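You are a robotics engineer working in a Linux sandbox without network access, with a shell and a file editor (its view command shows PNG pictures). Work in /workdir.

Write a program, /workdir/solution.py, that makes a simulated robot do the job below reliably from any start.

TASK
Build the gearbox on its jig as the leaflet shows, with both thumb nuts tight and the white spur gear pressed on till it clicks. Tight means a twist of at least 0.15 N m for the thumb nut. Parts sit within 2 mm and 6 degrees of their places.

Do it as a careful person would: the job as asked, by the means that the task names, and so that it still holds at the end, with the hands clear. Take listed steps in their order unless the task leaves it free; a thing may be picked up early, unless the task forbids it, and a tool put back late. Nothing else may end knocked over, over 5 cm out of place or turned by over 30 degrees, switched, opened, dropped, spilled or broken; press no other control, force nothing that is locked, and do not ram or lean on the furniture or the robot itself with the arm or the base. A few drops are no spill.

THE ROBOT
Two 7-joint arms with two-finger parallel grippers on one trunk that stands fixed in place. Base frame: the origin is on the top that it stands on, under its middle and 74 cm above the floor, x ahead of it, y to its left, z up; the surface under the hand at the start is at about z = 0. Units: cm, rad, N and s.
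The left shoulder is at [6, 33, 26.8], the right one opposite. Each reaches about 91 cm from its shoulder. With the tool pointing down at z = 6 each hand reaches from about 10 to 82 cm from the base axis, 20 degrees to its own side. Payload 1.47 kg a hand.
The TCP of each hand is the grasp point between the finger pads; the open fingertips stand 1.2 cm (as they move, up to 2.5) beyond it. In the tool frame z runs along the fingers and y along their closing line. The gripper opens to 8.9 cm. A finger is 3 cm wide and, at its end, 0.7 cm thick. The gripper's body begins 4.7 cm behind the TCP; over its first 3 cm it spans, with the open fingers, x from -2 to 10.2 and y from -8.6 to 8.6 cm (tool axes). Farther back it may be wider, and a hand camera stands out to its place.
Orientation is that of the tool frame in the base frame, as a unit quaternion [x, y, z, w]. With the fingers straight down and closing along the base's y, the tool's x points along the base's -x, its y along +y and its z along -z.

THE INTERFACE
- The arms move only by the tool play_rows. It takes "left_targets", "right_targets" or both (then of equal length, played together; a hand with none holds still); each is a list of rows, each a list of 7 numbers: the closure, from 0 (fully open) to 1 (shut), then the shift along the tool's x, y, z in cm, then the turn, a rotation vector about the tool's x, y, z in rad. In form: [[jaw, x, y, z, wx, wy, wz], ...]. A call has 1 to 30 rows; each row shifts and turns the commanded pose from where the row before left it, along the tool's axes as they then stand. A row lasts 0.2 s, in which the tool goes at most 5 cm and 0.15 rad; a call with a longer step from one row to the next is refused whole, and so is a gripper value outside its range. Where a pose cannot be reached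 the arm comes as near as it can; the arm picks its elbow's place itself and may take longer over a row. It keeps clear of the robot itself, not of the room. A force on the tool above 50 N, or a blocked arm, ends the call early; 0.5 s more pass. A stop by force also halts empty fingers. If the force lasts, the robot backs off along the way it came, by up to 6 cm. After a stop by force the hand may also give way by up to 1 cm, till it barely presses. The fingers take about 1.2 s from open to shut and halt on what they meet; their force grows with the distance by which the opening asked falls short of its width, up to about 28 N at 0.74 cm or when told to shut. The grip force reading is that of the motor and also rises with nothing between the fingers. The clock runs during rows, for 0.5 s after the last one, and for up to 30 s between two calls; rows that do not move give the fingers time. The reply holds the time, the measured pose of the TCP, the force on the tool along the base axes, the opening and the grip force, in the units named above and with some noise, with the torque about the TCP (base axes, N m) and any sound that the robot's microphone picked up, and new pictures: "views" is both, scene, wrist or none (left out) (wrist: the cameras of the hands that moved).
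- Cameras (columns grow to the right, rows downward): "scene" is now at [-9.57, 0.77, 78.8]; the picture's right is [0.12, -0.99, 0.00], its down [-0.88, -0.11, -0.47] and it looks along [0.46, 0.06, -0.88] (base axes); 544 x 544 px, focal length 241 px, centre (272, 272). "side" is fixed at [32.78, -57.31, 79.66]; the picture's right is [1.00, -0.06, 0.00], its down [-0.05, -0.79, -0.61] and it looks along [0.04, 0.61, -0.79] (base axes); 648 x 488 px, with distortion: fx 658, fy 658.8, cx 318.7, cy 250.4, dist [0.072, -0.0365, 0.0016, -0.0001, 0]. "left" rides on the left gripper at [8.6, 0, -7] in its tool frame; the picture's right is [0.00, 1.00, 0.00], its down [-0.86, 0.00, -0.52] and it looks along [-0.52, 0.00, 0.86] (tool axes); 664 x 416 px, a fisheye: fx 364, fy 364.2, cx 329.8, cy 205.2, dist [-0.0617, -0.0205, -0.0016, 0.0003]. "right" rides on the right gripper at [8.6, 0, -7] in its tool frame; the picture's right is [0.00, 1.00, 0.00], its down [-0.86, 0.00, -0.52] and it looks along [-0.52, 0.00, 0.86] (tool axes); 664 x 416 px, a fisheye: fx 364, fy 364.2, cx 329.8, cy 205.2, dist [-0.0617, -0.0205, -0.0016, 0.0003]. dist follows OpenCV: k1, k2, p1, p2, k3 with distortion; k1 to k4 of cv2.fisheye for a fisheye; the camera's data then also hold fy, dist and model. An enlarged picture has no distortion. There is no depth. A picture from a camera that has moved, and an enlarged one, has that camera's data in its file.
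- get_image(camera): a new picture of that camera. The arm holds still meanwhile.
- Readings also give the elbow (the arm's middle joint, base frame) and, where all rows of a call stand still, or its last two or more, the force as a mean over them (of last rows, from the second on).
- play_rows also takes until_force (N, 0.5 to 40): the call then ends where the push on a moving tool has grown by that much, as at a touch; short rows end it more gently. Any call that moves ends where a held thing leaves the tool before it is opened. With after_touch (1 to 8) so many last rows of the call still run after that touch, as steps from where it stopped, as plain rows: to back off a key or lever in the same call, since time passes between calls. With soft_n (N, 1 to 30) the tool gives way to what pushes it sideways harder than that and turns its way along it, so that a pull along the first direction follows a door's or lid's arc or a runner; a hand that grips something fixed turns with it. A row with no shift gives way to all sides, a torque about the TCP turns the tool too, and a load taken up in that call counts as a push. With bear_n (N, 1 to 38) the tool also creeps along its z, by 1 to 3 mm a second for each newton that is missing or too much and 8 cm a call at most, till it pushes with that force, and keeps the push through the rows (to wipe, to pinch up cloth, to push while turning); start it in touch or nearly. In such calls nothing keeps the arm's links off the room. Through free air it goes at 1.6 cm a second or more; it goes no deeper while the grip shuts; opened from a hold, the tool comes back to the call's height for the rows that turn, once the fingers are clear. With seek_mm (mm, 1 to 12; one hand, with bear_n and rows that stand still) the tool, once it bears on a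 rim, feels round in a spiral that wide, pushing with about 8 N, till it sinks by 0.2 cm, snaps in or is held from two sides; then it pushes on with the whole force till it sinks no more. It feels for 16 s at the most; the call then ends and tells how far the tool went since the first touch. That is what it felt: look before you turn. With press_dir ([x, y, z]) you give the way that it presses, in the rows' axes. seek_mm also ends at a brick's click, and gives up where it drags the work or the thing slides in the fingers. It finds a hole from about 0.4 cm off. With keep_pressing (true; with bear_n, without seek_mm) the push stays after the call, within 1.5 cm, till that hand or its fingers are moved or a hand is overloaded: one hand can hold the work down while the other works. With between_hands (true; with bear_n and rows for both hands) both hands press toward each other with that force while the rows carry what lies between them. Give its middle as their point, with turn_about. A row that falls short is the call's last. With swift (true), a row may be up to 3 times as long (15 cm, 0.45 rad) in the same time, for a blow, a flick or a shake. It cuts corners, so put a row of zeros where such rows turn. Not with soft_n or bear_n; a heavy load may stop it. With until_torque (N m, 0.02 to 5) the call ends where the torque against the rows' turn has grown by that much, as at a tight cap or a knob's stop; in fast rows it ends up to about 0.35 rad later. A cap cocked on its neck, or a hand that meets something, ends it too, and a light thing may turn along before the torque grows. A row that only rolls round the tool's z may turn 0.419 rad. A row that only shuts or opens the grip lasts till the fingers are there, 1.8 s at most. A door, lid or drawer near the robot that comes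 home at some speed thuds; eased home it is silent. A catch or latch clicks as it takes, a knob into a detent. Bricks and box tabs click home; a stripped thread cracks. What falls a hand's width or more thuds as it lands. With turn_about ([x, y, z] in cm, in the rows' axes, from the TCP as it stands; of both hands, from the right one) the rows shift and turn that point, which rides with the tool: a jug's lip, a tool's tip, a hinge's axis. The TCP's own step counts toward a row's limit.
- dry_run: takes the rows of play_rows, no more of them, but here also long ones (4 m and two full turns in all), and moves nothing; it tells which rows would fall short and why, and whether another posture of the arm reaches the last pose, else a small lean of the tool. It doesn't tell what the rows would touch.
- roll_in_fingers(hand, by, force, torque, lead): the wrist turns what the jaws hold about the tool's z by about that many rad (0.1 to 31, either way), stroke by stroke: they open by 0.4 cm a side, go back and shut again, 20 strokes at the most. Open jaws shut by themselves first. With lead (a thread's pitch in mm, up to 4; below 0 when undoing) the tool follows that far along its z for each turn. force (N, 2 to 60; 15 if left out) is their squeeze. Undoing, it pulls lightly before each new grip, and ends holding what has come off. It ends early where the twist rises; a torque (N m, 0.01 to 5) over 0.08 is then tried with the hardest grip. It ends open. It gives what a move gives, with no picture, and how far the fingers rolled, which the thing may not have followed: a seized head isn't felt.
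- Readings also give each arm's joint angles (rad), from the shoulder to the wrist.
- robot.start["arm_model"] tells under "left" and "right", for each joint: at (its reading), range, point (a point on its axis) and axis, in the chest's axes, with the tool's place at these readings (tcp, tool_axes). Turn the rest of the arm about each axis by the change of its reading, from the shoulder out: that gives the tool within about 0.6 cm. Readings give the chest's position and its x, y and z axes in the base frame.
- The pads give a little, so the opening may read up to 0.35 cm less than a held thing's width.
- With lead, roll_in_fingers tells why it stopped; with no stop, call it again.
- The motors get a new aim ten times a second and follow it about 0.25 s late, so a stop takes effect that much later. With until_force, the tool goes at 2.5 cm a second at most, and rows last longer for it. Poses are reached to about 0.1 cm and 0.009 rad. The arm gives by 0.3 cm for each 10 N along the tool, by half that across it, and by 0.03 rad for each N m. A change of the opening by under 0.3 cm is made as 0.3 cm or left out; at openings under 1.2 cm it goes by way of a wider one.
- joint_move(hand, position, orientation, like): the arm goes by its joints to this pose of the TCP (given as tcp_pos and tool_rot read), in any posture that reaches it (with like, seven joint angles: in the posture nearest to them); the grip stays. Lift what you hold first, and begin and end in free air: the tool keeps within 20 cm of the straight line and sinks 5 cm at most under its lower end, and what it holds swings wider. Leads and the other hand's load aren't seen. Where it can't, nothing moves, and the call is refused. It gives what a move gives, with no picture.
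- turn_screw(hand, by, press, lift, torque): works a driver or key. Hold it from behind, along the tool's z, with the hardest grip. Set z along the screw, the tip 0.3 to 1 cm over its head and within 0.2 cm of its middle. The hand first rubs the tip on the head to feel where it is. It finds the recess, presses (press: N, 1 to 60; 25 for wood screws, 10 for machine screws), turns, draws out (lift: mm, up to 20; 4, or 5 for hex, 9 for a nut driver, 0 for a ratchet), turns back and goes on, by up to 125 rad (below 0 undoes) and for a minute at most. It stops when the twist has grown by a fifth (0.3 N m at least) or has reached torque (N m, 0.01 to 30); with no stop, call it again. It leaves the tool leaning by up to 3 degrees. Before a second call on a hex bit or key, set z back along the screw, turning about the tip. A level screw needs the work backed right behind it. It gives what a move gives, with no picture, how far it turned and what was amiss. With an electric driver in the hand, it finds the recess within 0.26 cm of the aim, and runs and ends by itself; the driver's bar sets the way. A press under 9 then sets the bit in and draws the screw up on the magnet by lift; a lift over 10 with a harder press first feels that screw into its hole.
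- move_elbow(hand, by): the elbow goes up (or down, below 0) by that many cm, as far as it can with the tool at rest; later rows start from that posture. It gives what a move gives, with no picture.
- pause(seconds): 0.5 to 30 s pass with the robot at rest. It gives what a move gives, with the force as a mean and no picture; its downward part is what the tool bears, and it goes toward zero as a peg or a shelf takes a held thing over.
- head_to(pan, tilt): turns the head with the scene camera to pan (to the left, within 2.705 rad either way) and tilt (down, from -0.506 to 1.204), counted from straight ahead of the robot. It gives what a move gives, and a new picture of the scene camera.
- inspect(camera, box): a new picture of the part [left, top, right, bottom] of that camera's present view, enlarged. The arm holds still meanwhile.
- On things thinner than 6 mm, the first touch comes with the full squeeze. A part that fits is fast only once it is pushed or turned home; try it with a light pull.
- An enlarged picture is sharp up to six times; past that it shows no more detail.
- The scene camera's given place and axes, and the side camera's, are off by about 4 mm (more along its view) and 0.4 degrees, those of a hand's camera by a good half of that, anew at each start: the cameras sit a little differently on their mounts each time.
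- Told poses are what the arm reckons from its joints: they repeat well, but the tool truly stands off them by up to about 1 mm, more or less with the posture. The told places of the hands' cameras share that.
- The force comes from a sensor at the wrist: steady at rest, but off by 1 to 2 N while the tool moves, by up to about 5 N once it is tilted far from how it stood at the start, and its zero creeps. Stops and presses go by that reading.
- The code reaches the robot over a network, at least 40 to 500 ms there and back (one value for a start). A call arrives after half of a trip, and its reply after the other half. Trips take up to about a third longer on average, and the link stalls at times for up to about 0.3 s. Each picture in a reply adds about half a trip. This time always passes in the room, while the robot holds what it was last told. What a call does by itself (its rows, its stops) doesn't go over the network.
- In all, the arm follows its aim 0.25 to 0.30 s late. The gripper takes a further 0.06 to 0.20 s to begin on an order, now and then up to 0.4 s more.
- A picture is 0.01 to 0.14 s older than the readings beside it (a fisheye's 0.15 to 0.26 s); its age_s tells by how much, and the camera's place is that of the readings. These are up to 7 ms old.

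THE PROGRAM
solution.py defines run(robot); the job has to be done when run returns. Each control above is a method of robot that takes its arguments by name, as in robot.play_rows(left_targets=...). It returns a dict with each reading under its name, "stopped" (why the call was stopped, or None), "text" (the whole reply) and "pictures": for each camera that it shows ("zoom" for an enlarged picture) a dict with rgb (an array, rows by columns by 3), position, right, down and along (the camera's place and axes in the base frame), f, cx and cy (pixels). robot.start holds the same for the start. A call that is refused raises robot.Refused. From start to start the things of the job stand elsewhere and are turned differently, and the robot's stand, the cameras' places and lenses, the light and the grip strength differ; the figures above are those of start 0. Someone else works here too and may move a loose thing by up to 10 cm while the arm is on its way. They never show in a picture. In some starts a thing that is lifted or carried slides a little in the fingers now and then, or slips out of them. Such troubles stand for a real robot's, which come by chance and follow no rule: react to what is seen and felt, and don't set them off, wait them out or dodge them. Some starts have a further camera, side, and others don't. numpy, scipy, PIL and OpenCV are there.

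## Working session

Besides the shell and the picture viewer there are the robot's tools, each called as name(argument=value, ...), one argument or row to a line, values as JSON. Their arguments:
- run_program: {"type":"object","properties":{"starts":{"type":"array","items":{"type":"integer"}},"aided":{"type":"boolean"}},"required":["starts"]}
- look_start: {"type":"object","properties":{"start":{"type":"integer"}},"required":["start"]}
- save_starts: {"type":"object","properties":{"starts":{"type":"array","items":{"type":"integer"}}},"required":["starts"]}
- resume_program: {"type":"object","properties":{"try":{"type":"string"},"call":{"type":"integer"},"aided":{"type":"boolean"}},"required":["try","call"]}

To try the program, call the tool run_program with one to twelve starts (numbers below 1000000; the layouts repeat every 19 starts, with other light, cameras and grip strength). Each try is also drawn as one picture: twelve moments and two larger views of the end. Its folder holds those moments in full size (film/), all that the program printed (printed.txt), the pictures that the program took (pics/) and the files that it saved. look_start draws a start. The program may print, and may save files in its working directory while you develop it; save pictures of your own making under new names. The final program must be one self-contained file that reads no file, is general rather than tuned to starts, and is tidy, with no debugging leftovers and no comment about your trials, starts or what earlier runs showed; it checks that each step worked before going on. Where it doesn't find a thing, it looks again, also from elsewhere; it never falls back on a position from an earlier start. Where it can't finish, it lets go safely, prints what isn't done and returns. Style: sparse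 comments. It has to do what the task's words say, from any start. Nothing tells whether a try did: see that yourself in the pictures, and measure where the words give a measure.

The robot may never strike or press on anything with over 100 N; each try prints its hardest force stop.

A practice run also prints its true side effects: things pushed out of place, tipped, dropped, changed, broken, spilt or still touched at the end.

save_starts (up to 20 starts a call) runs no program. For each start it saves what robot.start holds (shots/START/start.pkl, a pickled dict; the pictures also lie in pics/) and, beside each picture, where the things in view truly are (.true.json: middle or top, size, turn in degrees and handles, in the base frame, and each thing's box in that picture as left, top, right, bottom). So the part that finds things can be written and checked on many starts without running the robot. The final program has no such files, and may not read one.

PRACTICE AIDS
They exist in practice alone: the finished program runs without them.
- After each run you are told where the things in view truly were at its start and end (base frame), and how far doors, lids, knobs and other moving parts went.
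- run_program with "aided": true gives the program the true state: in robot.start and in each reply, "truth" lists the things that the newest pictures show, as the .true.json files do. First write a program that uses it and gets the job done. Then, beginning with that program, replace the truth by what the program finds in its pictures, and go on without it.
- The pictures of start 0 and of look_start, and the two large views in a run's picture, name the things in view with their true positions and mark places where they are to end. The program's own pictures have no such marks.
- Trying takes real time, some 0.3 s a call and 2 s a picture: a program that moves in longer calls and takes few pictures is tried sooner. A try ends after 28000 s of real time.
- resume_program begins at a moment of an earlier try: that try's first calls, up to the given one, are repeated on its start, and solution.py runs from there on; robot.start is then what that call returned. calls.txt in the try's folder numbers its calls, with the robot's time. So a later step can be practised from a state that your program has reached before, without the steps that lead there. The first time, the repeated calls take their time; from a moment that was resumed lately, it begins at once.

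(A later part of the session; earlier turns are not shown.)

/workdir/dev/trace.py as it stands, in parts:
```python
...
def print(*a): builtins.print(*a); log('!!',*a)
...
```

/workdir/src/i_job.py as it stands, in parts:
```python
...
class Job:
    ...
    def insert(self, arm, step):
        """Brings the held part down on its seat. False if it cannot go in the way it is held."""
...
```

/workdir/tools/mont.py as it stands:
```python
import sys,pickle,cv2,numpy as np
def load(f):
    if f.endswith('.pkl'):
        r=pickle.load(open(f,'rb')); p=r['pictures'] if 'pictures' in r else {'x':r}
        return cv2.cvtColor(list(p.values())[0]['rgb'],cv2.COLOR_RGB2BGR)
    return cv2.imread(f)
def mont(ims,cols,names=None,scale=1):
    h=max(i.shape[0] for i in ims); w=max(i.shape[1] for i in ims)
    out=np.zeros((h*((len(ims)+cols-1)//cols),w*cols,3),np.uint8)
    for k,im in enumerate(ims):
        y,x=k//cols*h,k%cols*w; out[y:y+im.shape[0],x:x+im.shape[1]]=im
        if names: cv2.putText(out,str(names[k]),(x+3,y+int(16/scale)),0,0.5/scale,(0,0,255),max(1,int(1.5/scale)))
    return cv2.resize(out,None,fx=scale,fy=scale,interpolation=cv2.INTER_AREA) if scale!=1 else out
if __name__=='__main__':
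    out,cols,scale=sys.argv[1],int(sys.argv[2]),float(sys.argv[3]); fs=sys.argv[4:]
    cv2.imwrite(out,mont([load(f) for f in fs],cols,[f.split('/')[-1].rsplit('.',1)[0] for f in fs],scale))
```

run_program(
  starts=[1027,1028,1029,1013],
)

```text
start 1027: the program ran to its end; ended at 1711 s after 579 calls; force stops 0; side effects: none; picture: runs/047_start1027/film.png
truly, at the start (base frame, cm): gearbox bearing middle [22.3, 58.3, 1.7], turned -98.0 degrees; gearbox bearing middle [27.0, 57.7, 1.7], turned -98.0 degrees; gearbox bearing middle [31.8, 57.0, 1.7], turned -98.0 degrees; gearbox bearing middle [21.6, 53.5, 1.7], turned -98.0 degrees; gearbox bearing middle [26.4, 52.9, 1.7], turned -98.0 degrees; gearbox bearing middle [31.2, 52.3, 1.7], turned -98.0 degrees; output gear middle [34.9, 36.2, 2.1], turned -29.0 degrees; idler gear middle [12.0, 18.0, 1.8], turned 57.0 degrees; input gear middle [49.2, 11.4, 2.6], turned -5.0 degrees; top plate middle [7.6, 55.7, 0.5], turned -67.0 degrees; thumb nut middle [15.1, 30.6, 0.6], turned 32.0 degrees; thumb nut middle [37.7, 12.0, 0.6], turned -33.0 degrees; spur gear middle [32.8, 25.1, 0.8], turned -43.0 degrees; light bar middle [40.5, -10.0, 1.1], turned 0.0 degrees; clamp nut middle [35.0, -13.0, 0.6], turned -90.0 degrees; sand board middle [24.0, -6.1, 1.7], turned 0.0 degrees
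truly, at the end (base frame, cm): gearbox bearing middle [24.5, 34.6, 6.2], turned -67.0 degrees; gearbox bearing middle [24.5, 27.4, 6.2], turned -67.0 degrees; gearbox bearing middle [24.5, 31.0, 6.2], turned -65.0 degrees; gearbox bearing middle [24.5, 31.0, 2.8], turned -68.0 degrees; gearbox bearing middle [24.5, 34.6, 2.8], turned -50.0 degrees; gearbox bearing middle [24.5, 27.4, 2.8], turned -38.0 degrees; output gear middle [24.5, 27.4, 4.6], turned 45.0 degrees; idler gear middle [24.5, 31.0, 4.6], turned 94.0 degrees; input gear middle [24.5, 34.6, 5.1], turned 28.0 degrees; top plate middle [24.6, 31.0, 5.9], turned -90.0 degrees; thumb nut middle [24.5, 38.6, 6.9], turned -60.0 degrees; thumb nut middle [24.5, 23.4, 6.9], turned -31.0 degrees; spur gear middle [24.5, 34.6, 7.4], turned -14.0 degrees
output gear: the output gear had to be set down
output gear: the output gear had to be set down
output gear: the output gear had to be set down
output gear: the output gear had to be set down
output gear: the output gear had to be set down
left thumb nut: the thumb nut could not be grasped where it lay
left thumb nut: the thumb nut could not be grasped where it lay
left thumb nut: no room for the hand

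start 1028: the program ran to its end; ended at 1282 s after 479 calls; force stops 0; side effects: none; picture: runs/047_start1028/film.png
truly, at the start (base frame, cm): gearbox bearing middle [13.4, 59.1, 1.7], turned -82.0 degrees; gearbox bearing middle [18.1, 59.8, 1.7], turned -82.0 degrees; gearbox bearing middle [22.9, 60.5, 1.7], turned -82.0 degrees; gearbox bearing middle [14.0, 54.4, 1.7], turned -82.0 degrees; gearbox bearing middle [18.8, 55.0, 1.7], turned -82.0 degrees; gearbox bearing middle [23.5, 55.7, 1.7], turned -82.0 degrees; output gear middle [47.1, 16.8, 2.1], turned -119.0 degrees; idler gear middle [9.8, 13.9, 2.1], turned -168.0 degrees; input gear middle [23.2, 43.2, 2.6], turned 135.0 degrees; top plate middle [40.2, 35.1, 0.5], turned -111.0 degrees; thumb nut middle [17.2, 36.3, 0.6], turned -160.0 degrees; thumb nut middle [37.9, 56.0, 0.6], turned 163.0 degrees; spur gear middle [24.2, 32.4, 1.3], turned 117.0 degrees; sand board middle [29.0, -1.1, 1.7], turned 0.0 degrees; light bar middle [45.5, -5.0, 1.1], turned 0.0 degrees; sand board middle [29.0, -6.9, 1.7], turned 0.0 degrees
truly, at the end (base frame, cm): gearbox bearing middle [29.5, 39.6, 6.2], turned -114.0 degrees; gearbox bearing middle [29.5, 36.0, 6.2], turned -83.0 degrees; gearbox bearing middle [29.5, 32.4, 6.2], turned -86.0 degrees; gearbox bearing middle [29.5, 39.6, 2.8], turned -8.0 degrees; gearbox bearing middle [29.5, 36.0, 2.8], turned -112.0 degrees; gearbox bearing middle [29.5, 32.4, 2.8], turned -142.0 degrees; output gear middle [29.5, 32.4, 4.6], turned -94.0 degrees; idler gear middle [29.5, 36.0, 4.6], turned 179.0 degrees; input gear middle [29.6, 39.6, 5.1], turned 156.0 degrees; top plate middle [29.6, 36.0, 5.9], turned -90.0 degrees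; thumb nut middle [29.5, 43.6, 6.9], turned 154.0 degrees; thumb nut middle [29.5, 28.4, 6.9], turned 115.0 degrees; spur gear middle [29.6, 39.6, 7.4], turned -90.0 degrees
lower input bearing: the bearing slipped out
right thumb nut: the grasp of the thumb nut failed
right thumb nut: the thumb nut slipped out
left thumb nut: the thumb nut could not be grasped where it lay
left thumb nut: the thumb nut could not be grasped where it lay
spur gear: the spur gear had to be set down

start 1029: the program ran to its end; ended at 1244 s after 409 calls; force stops 0; side effects: none; picture: runs/047_start1029/film.png
truly, at the start (base frame, cm): gearbox bearing middle [14.7, 22.4, 1.7], turned -72.0 degrees; gearbox bearing middle [19.3, 23.9, 1.7], turned -72.0 degrees; gearbox bearing middle [23.8, 25.4, 1.7], turned -72.0 degrees; gearbox bearing middle [16.1, 17.9, 1.7], turned -72.0 degrees; gearbox bearing middle [20.7, 19.3, 1.7], turned -72.0 degrees; gearbox bearing middle [25.3, 20.8, 1.7], turned -72.0 degrees; output gear middle [13.6, -5.3, 2.1], turned -23.0 degrees; idler gear middle [24.6, -3.3, 2.1], turned -161.0 degrees; input gear middle [16.1, 4.5, 3.4], turned 6.0 degrees; top plate middle [33.3, -0.1, 0.5], turned -103.0 degrees; thumb nut middle [30.9, 30.0, 0.6], turned 0.0 degrees; thumb nut middle [32.6, 12.4, 0.6], turned -8.0 degrees; spur gear middle [12.0, -16.5, 2.0], turned 85.0 degrees; gearbox leaflet middle [51.7, -0.2, 13.3], turned -87.0 degrees; gear block middle [15.8, -19.1, 0.6], turned -106.0 degrees; bearing board middle [20.0, 21.6, 0.8], turned -72.0 degrees
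truly, at the end (base frame, cm): gearbox bearing middle [19.5, -2.6, 6.2], turned -38.0 degrees; gearbox bearing middle [19.5, 1.0, 6.2], turned -57.0 degrees; gearbox bearing middle [19.5, 4.6, 6.2], turned -83.0 degrees; gearbox bearing middle [19.5, -2.6, 2.8], turned -84.0 degrees; gearbox bearing middle [19.5, 1.0, 2.8], turned -101.0 degrees; gearbox bearing middle [19.5, 4.6, 2.8], turned -132.0 degrees; output gear middle [19.5, -2.6, 4.6], turned -29.0 degrees; idler gear middle [19.5, 1.0, 4.6], turned -165.0 degrees; input gear middle [19.5, 4.6, 5.1], turned -35.0 degrees; top plate middle [19.5, 1.0, 5.9], turned -90.0 degrees; thumb nut middle [19.5, 8.6, 6.9], turned -15.0 degrees; thumb nut middle [19.5, -6.6, 6.9], turned -15.0 degrees; spur gear middle [19.5, 4.6, 7.4], turned 62.0 degrees
input gear: the input gear had to be set down

start 1013: the program ran to its end; ended at 1244 s after 439 calls; force stops 0; side effects: none; picture: runs/047_start1013/film.png
truly, at the start (base frame, cm): gearbox bearing middle [13.0, 19.4, 1.7], turned -95.0 degrees; gearbox bearing middle [17.7, 19.0, 1.7], turned -95.0 degrees; gearbox bearing middle [22.5, 18.6, 1.7], turned -95.0 degrees; gearbox bearing middle [12.6, 14.6, 1.7], turned -95.0 degrees; gearbox bearing middle [17.4, 14.2, 1.7], turned -95.0 degrees; gearbox bearing middle [22.1, 13.8, 1.7], turned -95.0 degrees; output gear middle [45.9, -3.7, 2.1], turned 70.0 degrees; idler gear middle [45.9, 15.9, 2.1], turned 80.0 degrees; input gear middle [37.8, -3.8, 2.6], turned 66.0 degrees; top plate middle [36.6, 8.2, 0.5], turned -97.0 degrees; thumb nut middle [23.4, -6.4, 0.6], turned 76.0 degrees; thumb nut middle [15.0, -14.3, 0.6], turned -136.0 degrees; spur gear middle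 [29.0, -22.8, 2.0], turned 12.0 degrees; gearbox leaflet middle [61.1, 4.9, 13.3], turned -90.0 degrees; gear block middle [29.9, -19.1, 0.6], turned -96.0 degrees; sand board middle [29.0, -31.1, 1.7], turned 0.0 degrees
truly, at the end (base frame, cm): gearbox bearing middle [29.5, 9.6, 6.2], turned -106.0 degrees; gearbox bearing middle [29.6, 2.4, 6.2], turned -126.0 degrees; gearbox bearing middle [29.5, 6.0, 2.8], turned -126.0 degrees; gearbox bearing middle [29.5, 6.0, 6.2], turned -125.0 degrees; gearbox bearing middle [29.5, 9.6, 2.8], turned -69.0 degrees; gearbox bearing middle [29.5, 2.4, 2.8], turned -125.0 degrees; output gear middle [29.5, 2.4, 4.6], turned 108.0 degrees; idler gear middle [29.5, 6.0, 4.6], turned 48.0 degrees; input gear middle [29.5, 9.6, 5.1], turned 90.0 degrees; top plate middle [29.5, 6.1, 5.9], turned -90.0 degrees; thumb nut middle [29.5, -1.6, 6.9], turned 64.0 degrees; thumb nut middle [29.5, 13.6, 6.9], turned -152.0 degrees; spur gear middle [29.5, 9.6, 7.4], turned 45.0 degrees
output gear: the output gear slipped out
idler gear: the grasp of the idler gear failed
right thumb nut: the thumb nut slipped out
left thumb nut: the thumb nut slipped out
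```

run_program(
  starts=[1014,1015,1017,1030],
)

```text
start 1014: the program ran to its end; ended at 1161 s after 383 calls; force stops 0; side effects: none; picture: runs/048_start1014/film.png
truly, at the start (base frame, cm): gearbox bearing middle [28.0, 29.1, 1.7], turned -96.0 degrees; gearbox bearing middle [32.8, 28.6, 1.7], turned -96.0 degrees; gearbox bearing middle [37.5, 28.1, 1.7], turned -96.0 degrees; gearbox bearing middle [27.5, 24.3, 1.7], turned -96.0 degrees; gearbox bearing middle [32.3, 23.8, 1.7], turned -96.0 degrees; gearbox bearing middle [37.1, 23.4, 1.7], turned -96.0 degrees; output gear middle [45.9, -22.1, 2.1], turned -179.0 degrees; idler gear middle [17.2, -6.0, 2.1], turned -21.0 degrees; input gear middle [7.2, -6.9, 2.6], turned -75.0 degrees; top plate middle [43.5, 7.0, 0.5], turned -85.0 degrees; thumb nut middle [21.3, 9.9, 0.6], turned -119.0 degrees; thumb nut middle [17.9, -20.0, 0.6], turned -156.0 degrees; spur gear middle [22.7, 3.7, 0.8], turned 34.0 degrees; gearbox leaflet middle [60.6, 3.5, 13.3], turned -88.0 degrees; gear block middle [31.3, -14.0, 0.6], turned -90.0 degrees; light bar middle [45.5, -35.0, 1.1], turned 0.0 degrees
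truly, at the end (base frame, cm): gearbox bearing middle [29.5, 6.1, 6.2], turned -80.0 degrees; gearbox bearing middle [29.5, 2.4, 6.2], turned -128.0 degrees; gearbox bearing middle [29.5, 9.6, 6.2], turned -83.0 degrees; gearbox bearing middle [29.5, 6.0, 2.8], turned -112.0 degrees; gearbox bearing middle [29.5, 2.4, 2.8], turned -50.0 degrees; gearbox bearing middle [29.5, 9.6, 2.8], turned -156.0 degrees; output gear middle [29.5, 2.4, 4.6], turned -156.0 degrees; idler gear middle [29.5, 6.0, 4.6], turned -4.0 degrees; input gear middle [29.6, 9.6, 5.1], turned -96.0 degrees; top plate middle [29.5, 6.1, 5.9], turned -90.0 degrees; thumb nut middle [29.5, -1.6, 6.9], turned 154.0 degrees; thumb nut middle [29.5, 13.6, 6.9], turned -137.0 degrees; spur gear middle [29.6, 9.6, 7.4], turned 41.0 degrees
lower idler bearing: the bearing slipped out

start 1015: the program ran to its end; ended at 1072 s after 375 calls; force stops 0; side effects: none; picture: runs/048_start1015/film.png
truly, at the start (base frame, cm): gearbox bearing middle [35.6, 16.5, 1.7], turned -98.0 degrees; gearbox bearing middle [40.4, 15.9, 1.7], turned -98.0 degrees; gearbox bearing middle [45.2, 15.2, 1.7], turned -98.0 degrees; gearbox bearing middle [35.0, 11.8, 1.7], turned -98.0 degrees; gearbox bearing middle [39.7, 11.1, 1.7], turned -98.0 degrees; gearbox bearing middle [44.5, 10.5, 1.7], turned -98.0 degrees; output gear middle [18.0, -7.7, 2.1], turned -52.0 degrees; idler gear middle [43.5, -17.2, 2.1], turned -82.0 degrees; input gear middle [20.5, -31.2, 2.6], turned -20.0 degrees; top plate middle [42.2, -3.4, 0.5], turned -78.0 degrees; thumb nut middle [27.6, 30.6, 0.6], turned -76.0 degrees; thumb nut middle [11.1, -3.7, 0.6], turned 75.0 degrees; spur gear middle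 [34.0, -13.6, 1.4], turned 166.0 degrees; gearbox leaflet middle [61.0, -6.2, 13.3], turned -92.0 degrees; gear block middle [31.3, -24.0, 0.6], turned -90.0 degrees; bearing board middle [40.1, 13.5, 0.8], turned -98.0 degrees
truly, at the end (base frame, cm): gearbox bearing middle [29.5, -7.6, 6.2], turned -98.0 degrees; gearbox bearing middle [29.5, -4.0, 6.2], turned -67.0 degrees; gearbox bearing middle [29.5, -0.4, 6.2], turned -128.0 degrees; gearbox bearing middle [29.5, -7.6, 2.8], turned -37.0 degrees; gearbox bearing middle [29.5, -4.0, 2.8], turned -129.0 degrees; gearbox bearing middle [29.5, -0.4, 2.8], turned 53.0 degrees; output gear middle [29.5, -7.6, 4.6], turned -30.0 degrees; idler gear middle [29.5, -4.0, 4.6], turned -87.0 degrees; input gear middle [29.5, -0.4, 5.1], turned 8.0 degrees; top plate middle [29.6, -4.1, 5.9], turned -90.0 degrees; thumb nut middle [29.5, 3.6, 6.9], turned -57.0 degrees; thumb nut middle [29.5, -11.6, 6.9], turned 99.0 degrees; spur gear middle [29.5, -0.4, 7.4], turned 137.0 degrees
lower input bearing: the bearing slipped out

start 1017: the program ran to its end; ended at 1020 s after 365 calls; force stops 0; side effects: none; picture: runs/048_start1017/film.png
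truly, at the start (base frame, cm): gearbox bearing middle [28.7, 23.0, 1.7], turned -113.0 degrees; gearbox bearing middle [33.1, 21.1, 1.7], turned -113.0 degrees; gearbox bearing middle [37.5, 19.2, 1.7], turned -113.0 degrees; gearbox bearing middle [26.7, 18.6, 1.7], turned -113.0 degrees; gearbox bearing middle [31.2, 16.7, 1.7], turned -113.0 degrees; gearbox bearing middle [35.6, 14.8, 1.7], turned -113.0 degrees; output gear middle [3.7, -11.8, 2.1], turned -170.0 degrees; idler gear middle [18.5, 3.7, 2.1], turned 151.0 degrees; input gear middle [42.1, -18.7, 2.6], turned -106.0 degrees; top plate middle [37.4, 1.1, 0.5], turned -75.0 degrees; thumb nut middle [29.8, 2.9, 0.6], turned 144.0 degrees; thumb nut middle [43.6, -11.5, 0.6], turned 179.0 degrees; spur gear middle [28.4, -18.0, 2.0], turned 38.0 degrees; gear block middle [26.3, -19.0, 0.6], turned -90.0 degrees; gearbox leaflet middle [56.9, 5.5, 13.3], turned -88.0 degrees; bearing board middle [32.1, 18.9, 0.8], turned -113.0 degrees
truly, at the end (base frame, cm): gearbox bearing middle [24.5, 0.9, 6.2], turned -145.0 degrees; gearbox bearing middle [24.5, -2.6, 6.2], turned -112.0 degrees; gearbox bearing middle [24.5, 4.6, 6.2], turned -143.0 degrees; gearbox bearing middle [24.5, 1.0, 2.8], turned -143.0 degrees; gearbox bearing middle [24.5, -2.6, 2.8], turned -84.0 degrees; gearbox bearing middle [24.5, 4.6, 2.8], turned -126.0 degrees; output gear middle [24.5, -2.6, 4.6], turned -147.0 degrees; idler gear middle [24.5, 1.0, 4.6], turned 146.0 degrees; input gear middle [24.5, 4.6, 5.1], turned -99.0 degrees; top plate middle [24.5, 1.0, 5.9], turned -90.0 degrees; thumb nut middle [24.5, -6.6, 6.9], turned 130.0 degrees; thumb nut middle [24.5, 8.6, 6.9], turned 139.0 degrees; spur gear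 middle [24.5, 4.6, 7.4], turned 73.0 degrees

start 1030: the program ran to its end; ended at 1271 s after 427 calls; force stops 0; side effects: none; picture: runs/048_start1030/film.png
truly, at the start (base frame, cm): gearbox bearing middle [10.1, 22.4, 1.7], turned -118.0 degrees; gearbox bearing middle [14.3, 20.1, 1.7], turned -118.0 degrees; gearbox bearing middle [18.6, 17.9, 1.7], turned -118.0 degrees; gearbox bearing middle [7.9, 18.1, 1.7], turned -118.0 degrees; gearbox bearing middle [12.1, 15.9, 1.7], turned -118.0 degrees; gearbox bearing middle [16.3, 13.6, 1.7], turned -118.0 degrees; output gear middle [12.0, -17.1, 2.1], turned -148.0 degrees; idler gear middle [31.2, -2.0, 1.8], turned -156.0 degrees; input gear middle [38.3, 5.1, 2.6], turned -159.0 degrees; top plate middle [35.2, 6.2, 0.5], turned -84.0 degrees; thumb nut middle [36.7, 21.8, 0.6], turned 148.0 degrees; thumb nut middle [15.4, -9.6, 0.6], turned -88.0 degrees; spur gear middle [38.0, -13.2, 0.8], turned -86.0 degrees; gearbox leaflet middle [56.1, 7.6, 13.3], turned -84.0 degrees; gear block middle [26.3, -19.0, 0.6], turned -90.0 degrees; bearing board middle [13.2, 18.0, 0.8], turned -118.0 degrees
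truly, at the end (base frame, cm): gearbox bearing middle [24.5, 4.6, 6.2], turned -68.0 degrees; gearbox bearing middle [24.5, -2.6, 6.2], turned -101.0 degrees; gearbox bearing middle [24.5, 1.0, 2.8], turned -144.0 degrees; gearbox bearing middle [24.5, 1.0, 6.2], turned -120.0 degrees; gearbox bearing middle [24.5, 4.6, 2.8], turned -153.0 degrees; gearbox bearing middle [24.5, -2.6, 2.8], turned -162.0 degrees; output gear middle [24.5, -2.6, 4.6], turned 178.0 degrees; idler gear middle [24.5, 1.0, 4.6], turned 161.0 degrees; input gear middle [24.5, 4.6, 5.1], turned 173.0 degrees; top plate middle [24.5, 1.0, 5.9], turned -90.0 degrees; thumb nut middle [24.5, -6.6, 6.9], turned 150.0 degrees; thumb nut middle [24.5, 8.6, 6.9], turned -84.0 degrees; spur gear middle [24.5, 4.6, 7.4], turned -63.0 degrees
upper input bearing: the bearing had to be set down
```

View /workdir/runs/047_start1027/film.png

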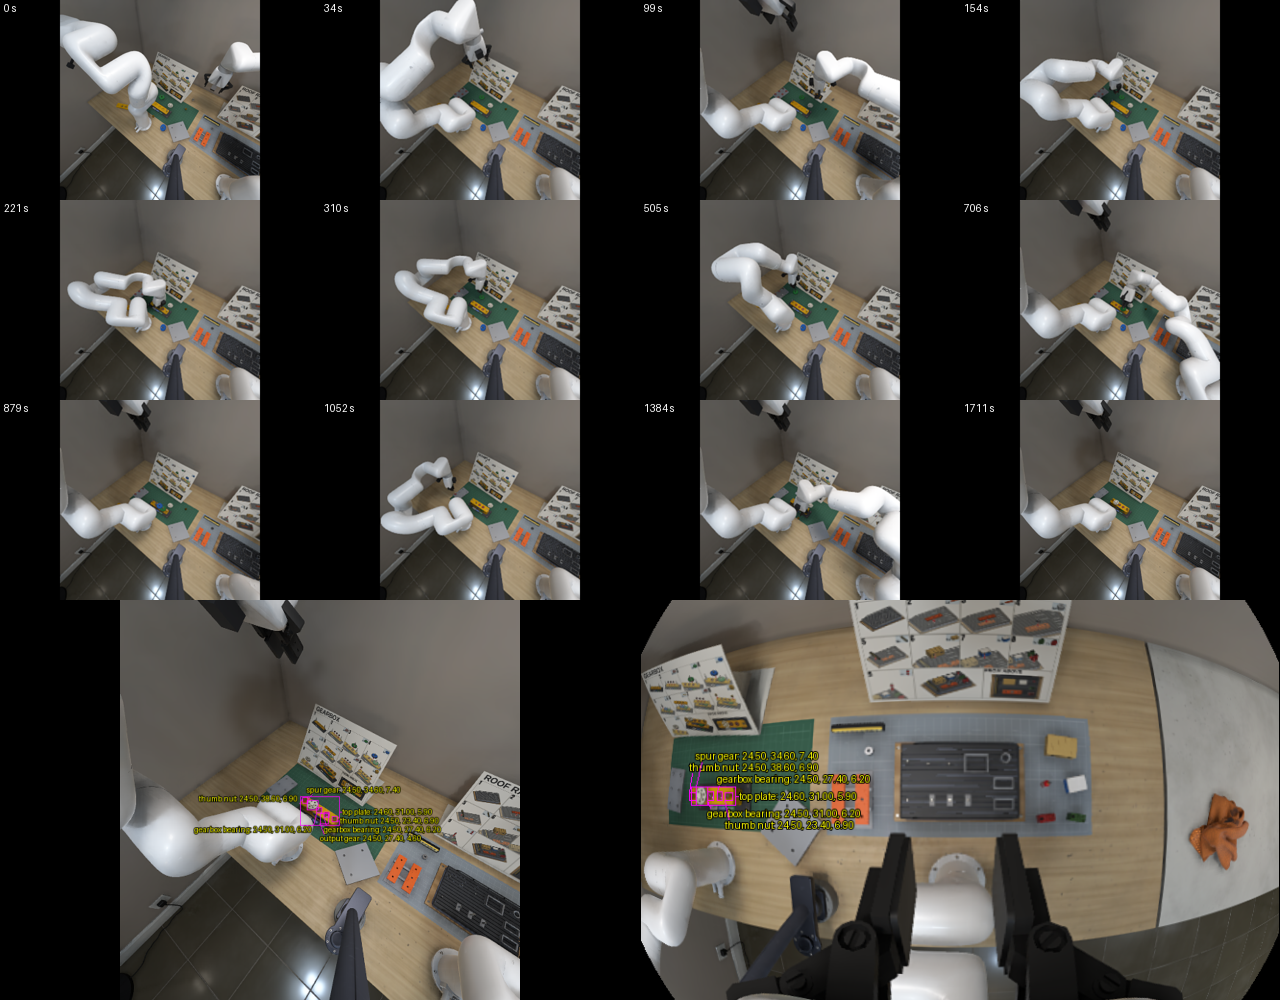

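```bash
cd /workdir; cat src/h_plan.py; sed -n 290,335p src/i_job.py
```

```text
# ---------------------------------------------------------------- planning grasps

# Where a part can be held: radius, height on its axis, and how far the fingertips reach past that point.
# It goes into the gearbox by the first hold; the second serves to turn it upright.
HOLDS = {BEARING: [(1.1, 0.5, 0.32)], NUT: [(0.98, 0.75, 0.45), (0.98, 0.45, 0.45)], PLATE: [(2.2, 0.55, 0.3)],
         OUTPUT: [(0.4, 3.6, 0.5), (2.69, 1.2, 0.5)], IDLER: [(0.4, 3.6, 0.5), (2.69, 2.2, 0.5)],
         INPUT: [(0.4, 4.1, 0.8), (1.19, 2.2, 0.5)], SPUR: [(0.85, 1.15, 0.4), (2.36, 0.3, 0.25)]}
# How far above its seat a part first meets the gearbox, and how far above it the fingers can let go.
ENTRY = {BEARING: 0.5, OUTPUT: 0.6, IDLER: 0.9, INPUT: 0.9, PLATE: 2.3, NUT: 1.2, SPUR: 1.1}
LET_GO = {BEARING: 0.4, OUTPUT: 0, IDLER: 0, INPUT: 0, PLATE: 0, NUT: 0.6, SPUR: 0.1}
OVER_GEARBOX = 9.4


def spare(balls, p, R, solids):
    """The room round some balls in the tool frame, for one tool pose or an array of them."""
    return (distance(balls[:, :3] @ R.swapaxes(-1, -2) + p[..., None, :], solids) - balls[:, 3]).min(-1)


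def above(arm, hand, p, R, least=0.0):
    """The first place straight above a pose at which the hand counts as being in free air."""
    wide = hand + np.outer(np.maximum(1.0, 0.3 * hand[:, 3]) + 0.15, [0, 0, 0, 1])
    up = max(least, TRAVEL_HEIGHT + 0.2 - ((hand[:, :3] @ R.T + p)[:, 2] - hand[:, 3]).min()) + np.arange(0, 16.0)
    free = spare(wide, p + up[:, None] * Z, R, arm.world.solids()) > 0
    return p + up[free.argmax()] * Z


def spins(kind):
    return rot(np.arange(0, 2 * PI, PI / 12 if kind.round else PI)[:, None] * Z)


def grip_pose(kind, hold, along, pitch, shift, reach):
    """Where the tool is when it holds a part, in the part's axes."""
    radius, height, _ = HOLDS[kind][hold]
    tool = facing(np.array(0.0 if kind.round else PI / 2)) @ rot(pitch * Y)
    return np.array([0, along, height]) + tool @ [shift, 0, reach - fingertip(2 * radius)], tool


def seatings(held, hold, seat, solids, slack=0.0):
    """Tool poses that put a held part on its seat with the hand clear, as (cost, p, R)."""
    kind, width = held.kind, 2 * HOLDS[held.kind][hold][0]
    if hold or tilt_of(-held.axis) > (0.14 if kind is SPUR else 0.9):
        return []
    R = seat.R @ spins(kind) @ held.R.T
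    p = seat.p - R @ held.p
    balls = np.r_[hand_balls(width), hand_balls(width + 0.9)]
    room = spare(balls, p + (LET_GO[kind] + slack) * Z, R, solids)
    sideways = spare(balls, p + (LET_GO[kind] + 0.7) * Z, R, solids)
    return [(0.8 * max(0.5 - s, 0), *pose) for r, s, *pose in zip(room, sideways, p, R) if r > -0.04]


def in_the_way(bench, seat):
    """Loose parts that keep a part or the hand from a seat."""
    held = Thing(seat.kind, np.zeros(3)).relative(*grip_pose(seat.kind, 0, 0, 0, 0, HOLDS[seat.kind][0][2]))
    return bench.over(seat.shifted(-0.5 * Z), 0.3) + [t for t in bench.parts() if not seatings(held, 0, seat, grown(t.solids(), 0.4))]


def plan_seating(arm, held, hold, seat, start=None, but=None, slack=0.0):
    hand = np.r_[hand_balls(2 * HOLDS[held.kind][hold][0]), held.balls()]
    options = [(cost, above(arm, hand, p, R, OVER_GEARBOX - seat.p[2]), R, [(p, R)])
               for cost, p, R in seatings(held, hold, seat, arm.world.clutter(seat.p, 16, but, 0.4), slack)]
    return arm.choose(options, hand, start)


def settings(held, hold):
    """The most upright attitude in which a held part can be set down on the bench, as (lean, tool place over the spot, tool axes)."""
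    kind, balls = held.kind, hand_balls(2 * HOLDS[held.kind][hold][0] + 0.4)
    upright = (held.pointing(-Z) if kind is BEARING else held).R.T
    for lean in np.arange(0, 2.7, 0.13):
        for sign in (1, -1):
            R = rot(sign * lean * upright[:, 1]) @ upright
            p = kind.depth(R @ held.R) * Z - R @ held.middle
            short = 0.1 - spare(balls, p, R, BENCH)
            # To be turned over, a nut is let go from just above the bench.
            if R[2, 2] < -0.35 and short < (1.2 if kind is NUT and lean > 1.5 else 0):
                return lean, p + (short + 0.4) * (short > 0) * Z, R
    return None


def grips(kind):
    """Ways to take a part, as (cost, hold, place along it, pitch, shift along the tool's x, reach, opening)."""
    for hold, (radius, _, reach) in enumerate(HOLDS[kind]):
        for along in (0,) if kind.round else (0, -1.8, 1.8, -3.6, 3.6):
            for pitch in np.array([0, 0.2, 0.4, 0.6, 0.8, 1.05, 1.3, 1.6, 1.9, 2.2, 2.5, 2.8] if kind.round else [0, 0.2, 0.4]):
                for sign in (1, -1) if pitch else (1,):
                    for shift in (0, -0.8, 0.8) if kind.round else (0,):
                        for less in (0, 0.25) if reach > 0.35 else (0,):
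                            for gap in (1.4, 0.7):
                                cost = (2 * hold + 0.1 * abs(along) + 1.2 * pitch + 0.45 * abs(shift) + 1.6 * less
                                        + 0.5 * (1.4 - gap))
                                yield cost, hold, along, sign * pitch, shift, reach - less, 2 * radius + gap


class Grasp:
    """The hand comes in along its fingers from `near`. After a long way in, it also leaves that way."""

    def __init__(self, hold, opening, direct, p, R, back=2.5):
        self.hold, self.opening, self.direct, self.p, self.R, self.back = hold, opening, direct, p, R, back
        self.near = p - back * R[:, 2]
        self.exit = self.near + Z if back > 2.5 else p + 3 * Z

    def moved(self, p, R):
        return Grasp(self.hold, self.opening, self.direct, p, R, self.back)

    def room(self, kind, solids):
        way = np.r_[np.linspace(self.p, self.near, int(self.back + 0.5)), np.linspace(self.p + Z, self.exit, 3),
                    [self.near + 2 * Z, self.near + 5 * Z, self.exit + 3 * Z]]
        return spare(grasp_balls(kind, self.hold, self.opening), way, self.R, solids).min()


def grasp_balls(kind, hold, opening):
    return np.r_[hand_balls(opening), hand_balls(2 * HOLDS[kind][hold][0] + 0.2)]


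def plan_grasp(arm, thing, seat, failed=(), seen_from=None):
    """The best grasp of a part that is to go on its seat, or without a seat to be set down, as (cost, posture, grasp)."""
    kind, bench = thing.kind, arm.world
    clutter = bench.clutter(thing.middle, kind.size + 16, thing)
    at_seat = seat and bench.clutter(seat.p, 16, thing, 0.4)
    best, upright = (np.inf, None, None), thing.R @ spins(kind)
    for cost, hold, along, pitch, shift, reach, opening in sorted(grips(kind)):
        if cost + 0.3 > best[0]:
            break
        tcp, tool = grip_pose(kind, hold, along, pitch, shift, reach)
        R, p, radius = upright @ tool, thing.p + upright @ tcp, HOLDS[kind][hold][0]
        balls, wider = grasp_balls(kind, hold, opening), kind.solids[kind.solids[:, 3] > radius + 0.01]
        usable = (R[:, 2, 2] < -0.35) & (spare(balls, p, R, clutter) > 0.04)
        if (not usable.any() or spare(balls, tcp, tool, kind.solids) < -0.02
                or spare(hand_balls(2 * radius), tcp, tool, wider) < 0.1):
            continue
        held = Thing(kind, np.zeros(3)).relative(tcp, tool)
        direct = seat is not None and bool(seatings(held, hold, seat, at_seat))
        if not direct:
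            setting = settings(held, hold)
            if setting is None or setting[0] > max(tilt_of(thing.axis) - 0.4, 0.3):
                continue
            cost += 2.5 * (seat is not None) + 2 * setting[0]
        options, hand = [], hand_balls(opening)
        for k in np.nonzero(usable)[0] if cost + 0.3 < best[0] else ():
            extra = 0.7 * tilt_of(-R[k][:, 2]) ** 2 + 2 * abs(R[k][2, 1]) ** 2
            extra += sum(2 * np.exp(-norm(rotvec(f.R.T @ R[k])) ** 2 / 0.3) for f in failed if norm(f.p - p[k]) < 3)
            ways = (Grasp(hold, opening, direct, p[k], R[k], back) for back in (2.5, 6) if cost + extra < best[0])
            grasp = next((g for g in ways if g.room(kind, clutter) > 0.04), None)
            if grasp is not None:
                extra += 2.5 * max(0.7 - grasp.moved(p[k] + 0.6 * Z, R[k]).room(kind, clutter), 0) + 0.1 * (grasp.back - 2.5)
                high = above(arm, hand, grasp.near, R[k])
                if seen_from is not None:
                    extra += max(0, 0.45 - norm(unit(high + R[k] @ CAMERA_PLACE - thing.middle) - unit(seen_from - thing.middle)))
                if cost + extra < best[0]:
                    options.append((cost + extra, high, R[k], [(grasp.near, R[k]), (p[k], R[k])], grasp))
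        total, q, option = arm.choose(options, hand)
        if total < best[0]:
            best = total, q, option[4]
    return best


def plan_drag(arm, thing, length=4.5):
    """How the tips of the shut fingers can draw a part toward more room, as (cost, posture, option)."""
    clutter, hand, balls = arm.world.clutter(thing.middle, 24, thing), hand_balls(0), thing.balls()
    beside, tips = clutter[clutter[:, 2] > -10], hand[hand[:, 2] > fingertip(0) - 0.5]
    top = np.r_[thing.middle[:2], (balls[:, 2] + balls[:, 3]).max()]
    leans = (rot(np.array([0.4, 0.7, 0.9, 1.0, 1.1])[:, None] * Y)[:, None] @ spins(NUT)).reshape(-1, 3, 3)
    options = []
    for a in np.arange(48) * PI / 24:
        pull = length * heading(a)
        room = distance(thing.middle + pull, beside)
        if room < distance(thing.middle, beside) + 1 or spare(balls, np.linspace(0.3 * pull, pull, 4), np.eye(3), beside).min() < 0:
            continue
        for R in facing(a + PI) @ leans:
            corner = min(tips[:, :3] @ R.T - tips[:, 3:] * Z, key=lambda c: c[2])
            p = top - 0.15 * heading(a) - corner
            if spare(hand, p, R, clutter) > 0.2:
                clear = spare(hand, p + np.linspace(0, 1.3, 6)[:, None] * pull + np.array([0, 0.6])[:, None, None] * Z, R, clutter).min()
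                high = above(arm, hand, p + pull, R)
                if min(clear, spare(hand, np.linspace(p + pull, high, 6), R, clutter).min()) > 0.2:
                    options.append((max(6 - room, 0) + 5 * max(0.8 - clear, 0) + 1 + R[2, 2], high, R, [(p + pull, R), (p, R)]))
    return arm.choose(options, hand)
            swing = rot(np.cross(thing.axis, seen.axis)) if kind.round else seen.R @ thing.R.T
            grasp = grasp.moved(seen.middle + swing @ (grasp.p - thing.middle), swing @ grasp.R)
            bench.forget(thing)
            thing = bench.remember(seen)
            if norm(rotvec(swing)) < 0.25 and grasp.room(kind, bench.clutter(thing.middle, kind.size + 14, thing)) > -0.05:
                return self.close_on(arm, thing, grasp)
        raise Trouble('no steady view of the %s' % kind.name)

    def close_on(self, arm, thing, grasp):
        kind, high, high_R = thing.kind, arm.aim.copy(), arm.aim_R.copy()
        radius, height, _ = HOLDS[kind][grasp.hold]
        rows = arm.rows_to([(grasp.near, 0.5), (grasp.p - 2.4 * grasp.R[:, 2], 0.5), (grasp.p, 0.15)], grasp.R)
        arm.play(rows, until_force=4.5)
        if norm(arm.p - grasp.p) < (0.15 if arm.reply['stopped'] else 0.35):
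            arm.grip(0)
            if abs(arm.opening - 2 * radius + 0.1) < 0.3:
                arm.held = arm.taken = centred(thing.relative(arm.p, arm.R), height)
                arm.hold = grasp.hold
                self.bench.forget(thing)
                out = thing.axis if tilt_of(thing.axis) < 0.8 and kind is INPUT else Z
                if not arm.play(arm.rows_to([(arm.aim + out, 0.2), (grasp.exit + out - Z, 0.5)], arm.aim_R), until_force=12)['stopped']:
                    arm.rise()
                    return arm
                arm.line(grasp.p, step=0.3, until_force=5)
                arm.held = None
            arm.grip(grasp.opening)
        self.failed.append(grasp)
        arm.line(grasp.near, step=1)
        arm.line(high, high_R)
        self.glance(thing.middle)
        raise Trouble('the grasp of the %s failed' % kind.name)

    def drag(self, thing):
        """Draws a part out of a tight place with the fingertips on its top."""
        for arm in self.by_nearness(thing.middle):
            _, q, option = plan_drag(arm, thing)
            if q is not None:
                (end, R), (start, _) = option[3]
                self.use(arm).grip(0)
                arm.travel(q)
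                arm.play(arm.rows_to([(end + 0.6 * Z, 0.5), (start + 0.6 * Z, 0.3), (start - 0.4 * Z, 0.1)], R), until_force=4)
                if norm(arm.p - start) < 0.5:
                    arm.push(5, arm.still(4) + arm.rows_to([(arm.aim + end - start, 0.25)], R))
                arm.line(end + 0.6 * Z, step=0.5)
                arm.rise()
                self.bench.forget(thing)
```

```bash
cd /workdir; awk '$2>300 && $2<740' runs/047_start1027/calls.txt | awk '{printf "%s:%s:%s ", $1,$2,substr($4,1,5)} END {print ""}'; ls runs/047_start1027/pics | wc -l; ls runs/047_start1027/pics | grep png | sed -n 40,110p | tr '\n' ' '; cat tools/pics.py
```

```text
137:310.2:joint 138:310.4:inspe 139:325.1:play_ 140:327.0:joint 141:327.1:inspe 142:332.7:play_ 143:334.0:play_ 144:336.9:play_ 145:338.2:play_ 146:338.4:inspe 147:339.1:inspe 148:342.4:joint 149:348.8:play_ 150:350.1:pause 151:351.2:play_ 152:352.7:play_ 153:353.6:play_ 154:354.5:play_ 155:367.4:joint 156:367.5:inspe 157:382.4:play_ 158:384.2:joint 159:384.4:inspe 160:389.8:play_ 161:391.3:play_ 162:394.0:play_ 163:395.3:play_ 164:395.4:inspe 165:396.1:inspe 166:399.0:joint 167:405.7:play_ 168:406.9:pause 169:408.3:play_ 170:409.8:play_ 171:410.7:play_ 172:411.6:play_ 173:430.1:joint 174:430.2:inspe 175:449.8:play_ 176:451.7:joint 177:451.9:inspe 178:457.4:play_ 179:458.9:play_ 180:461.6:play_ 181:462.9:play_ 182:463.1:inspe 183:463.8:inspe 184:467.2:joint 185:473.6:play_ 186:474.9:pause 187:476.2:play_ 188:477.7:play_ 189:478.6:play_ 190:479.6:play_ 191:491.4:joint 192:491.6:inspe 193:505.2:play_ 194:507.2:joint 195:507.4:inspe 196:512.7:play_ 197:514.2:play_ 198:517.0:play_ 199:518.3:play_ 200:518.4:inspe 201:519.0:inspe 202:521.2:joint 203:527.7:play_ 204:528.9:pause 205:530.2:play_ 206:531.8:play_ 207:532.9:play_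 208:533.8:play_ 209:544.9:joint 210:545.0:inspe 211:558.6:play_ 212:560.7:joint 213:560.9:inspe 214:566.2:play_ 215:567.7:play_ 216:570.6:play_ 217:571.9:play_ 218:572.2:inspe 219:572.8:inspe 220:575.1:joint 221:581.4:play_ 222:582.7:pause 223:584.0:play_ 224:585.5:play_ 225:586.4:play_ 226:587.3:play_ 227:600.0:joint 228:602.0:joint 229:604.4:joint 230:607.6:joint 231:607.7:inspe 232:625.4:play_ 233:629.0:joint 234:629.1:inspe 235:635.0:play_ 236:636.5:play_ 237:640.2:play_ 238:641.7:play_ 239:641.9:inspe 240:644.5:joint 241:646.1:joint 242:648.4:joint 243:649.6:joint 244:651.1:joint 245:652.5:joint 246:653.9:joint 247:658.8:joint 248:661.8:play_ 249:661.9:inspe 250:663.6:play_ 251:666.5:play_ 252:667.8:pause 253:669.5:play_ 254:671.0:play_ 255:671.2:inspe 256:672.8:play_ 257:675.3:play_ 258:676.5:pause 259:678.2:play_ 260:679.9:play_ 261:680.1:inspe 262:681.8:play_ 263:684.3:play_ 264:685.6:pause 265:687.5:play_ 266:689.0:play_ 267:689.2:inspe 268:690.8:play_ 269:693.4:play_ 270:694.7:pause 271:696.2:play_ 272:697.7:play_ 273:697.9:inspe 274:699.8:play_ 275:702.9:play_ 276:704.2:pause 277:705.7:play_ 278:707.6:play_ 279:707.7:inspe 280:709.4:play_ 281:711.3:play_ 282:712.6:pause 283:714.3:play_ 284:715.6:play_ 285:715.8:inspe 286:717.6:play_ 287:721.1:play_ 288:722.5:play_ 289:724.0:play_ 290:725.1:play_ 291:725.3:inspe 292:730.9:joint 293:732.3:joint 294:733.5:joint 295:735.0:joint 296:737.2:joint 297:738.6:joint 298:739.7:joint 299:739.9:inspe 
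240
165_zoom.png 168_zoom.png 172_zoom.png 177_zoom.png 178_zoom.png 189_zoom.png 192_zoom.png 198_zoom.png 199_zoom.png 209_zoom.png 213_zoom.png 218_zoom.png 219_zoom.png 229_zoom.png 233_zoom.png 238_zoom.png 239_zoom.png 249_zoom.png 252_zoom.png 258_zoom.png 259_zoom.png 272_zoom.png 275_zoom.png 281_zoom.png 293_zoom.png 300_zoom.png 306_zoom.png 312_zoom.png 318_zoom.png 325_zoom.png 331_zoom.png 337_zoom.png 345_zoom.png 351_zoom.png 356_zoom.png 374_zoom.png 382_zoom.png 385_zoom.png 389_zoom.png 394_zoom.png 398_zoom.png 406_zoom.png 418_zoom.png 421_zoom.png 426_zoom.png 430_zoom.png 437_zoom.png 440_zoom.png 443_zoom.png 448_zoom.png 451_zoom.png 462_zoom.png 465_zoom.png 468_zoom.png 473_zoom.png 478_zoom.png 489_zoom.png 492_zoom.png 495_zoom.png 500_zoom.png 503_zoom.png 514_zoom.png 520_zoom.png 523_zoom.png 528_zoom.png 531_zoom.png 539_zoom.png 549_zoom.png 552_zoom.png 565_zoom.png 568_zoom.png import pickle,glob,cv2,sys,numpy as np
sys.path.insert(0,'/workdir/tools')
from mont import mont
def getpic(f):
    d=pickle.load(open(f,'rb')); d['pic']['rgb']=cv2.imdecode(d['pic']['rgb'],1); d['file']=f; return d
def pics(run,tag=None,cam=None):
    out=[]
    for f in sorted(glob.glob('/workdir/runs/%s/p[0-9]*.pkl'%run)):
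        d=pickle.load(open(f,'rb'))
        if (tag is None or tag in d['tag']) and (cam is None or d['cam'] in cam): out.append(getpic(f))
    return out
def bgr(d): return np.ascontiguousarray(d['pic']['rgb'][...,::-1])
def label(d): return d['file'].split('/')[-2][4:].replace('start','s')+' '+d['file'][-8:-4].lstrip('0')
if __name__=='__main__':
    cols,scale=int(sys.argv[1]),float(sys.argv[2]); D=[]
    for a in sys.argv[3:]:
        run,sel=a.split(':')
        D+=[getpic('/workdir/runs/%s/p%04d.pkl'%(run,int(n))) for n in sel.split(',')] if sel[0].isdigit() else pics(run,sel)
    cv2.imwrite('/workdir/view/a.png',mont([bgr(d) for d in D],cols,[label(d) for d in D],scale))
```

```bash
cd /workdir; python3 - <<'E'
import sys,cv2,json,glob,numpy as np
sys.path.insert(0,'tools')
from mont import mont
fs=sorted(glob.glob('runs/047_start1027/pics/*_zoom.png'))
print([f.split('/')[-1][:3] for f in fs][25:62])
sel=[f for f in fs if 135<int(f.split('/')[-1][:3])<315]
ims=[cv2.resize(cv2.imread(f),(400,400)) for f in sel]
cv2.imwrite('view/a.png',mont(ims,7,[f.split('/')[-1][:3] for f in sel],0.55))
for f in sel[:8]:
    j=json.load(open(f[:-4]+'.json')); print(f[-12:-9],{k:np.round(v,2).tolist() for k,v in j.items() if k in('position','along')})
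E
```

```text
['114', '120', '123', '136', '139', '143', '148', '153', '165', '168', '172', '177', '178', '189', '192', '198', '199', '209', '213', '218', '219', '229', '233', '238', '239', '249', '252', '258', '259', '272', '275', '281', '293', '300', '306', '312', '318']
136 {'position': [26.67, 39.32, 19.55], 'along': [-0.13, -0.5, -0.85]}
139 {'position': [23.77, 62.47, 17.85], 'along': [0.13, -0.5, -0.85]}
143 {'position': [32.62, 58.91, 16.42], 'along': [-0.38, -0.36, -0.86]}
148 {'position': [32.62, 58.81, 16.79], 'along': [-0.38, -0.36, -0.86]}
153 {'position': [24.45, 43.03, 13.93], 'along': [0.01, -0.5, -0.86]}
165 {'position': [24.48, 43.13, 19.52], 'along': [0.0, -0.52, -0.86]}
168 {'position': [32.38, 45.79, 18.29], 'along': [0.13, -0.5, -0.86]}
172 {'position': [40.06, 43.07, 16.51], 'along': [-0.31, -0.41, -0.86]}
```

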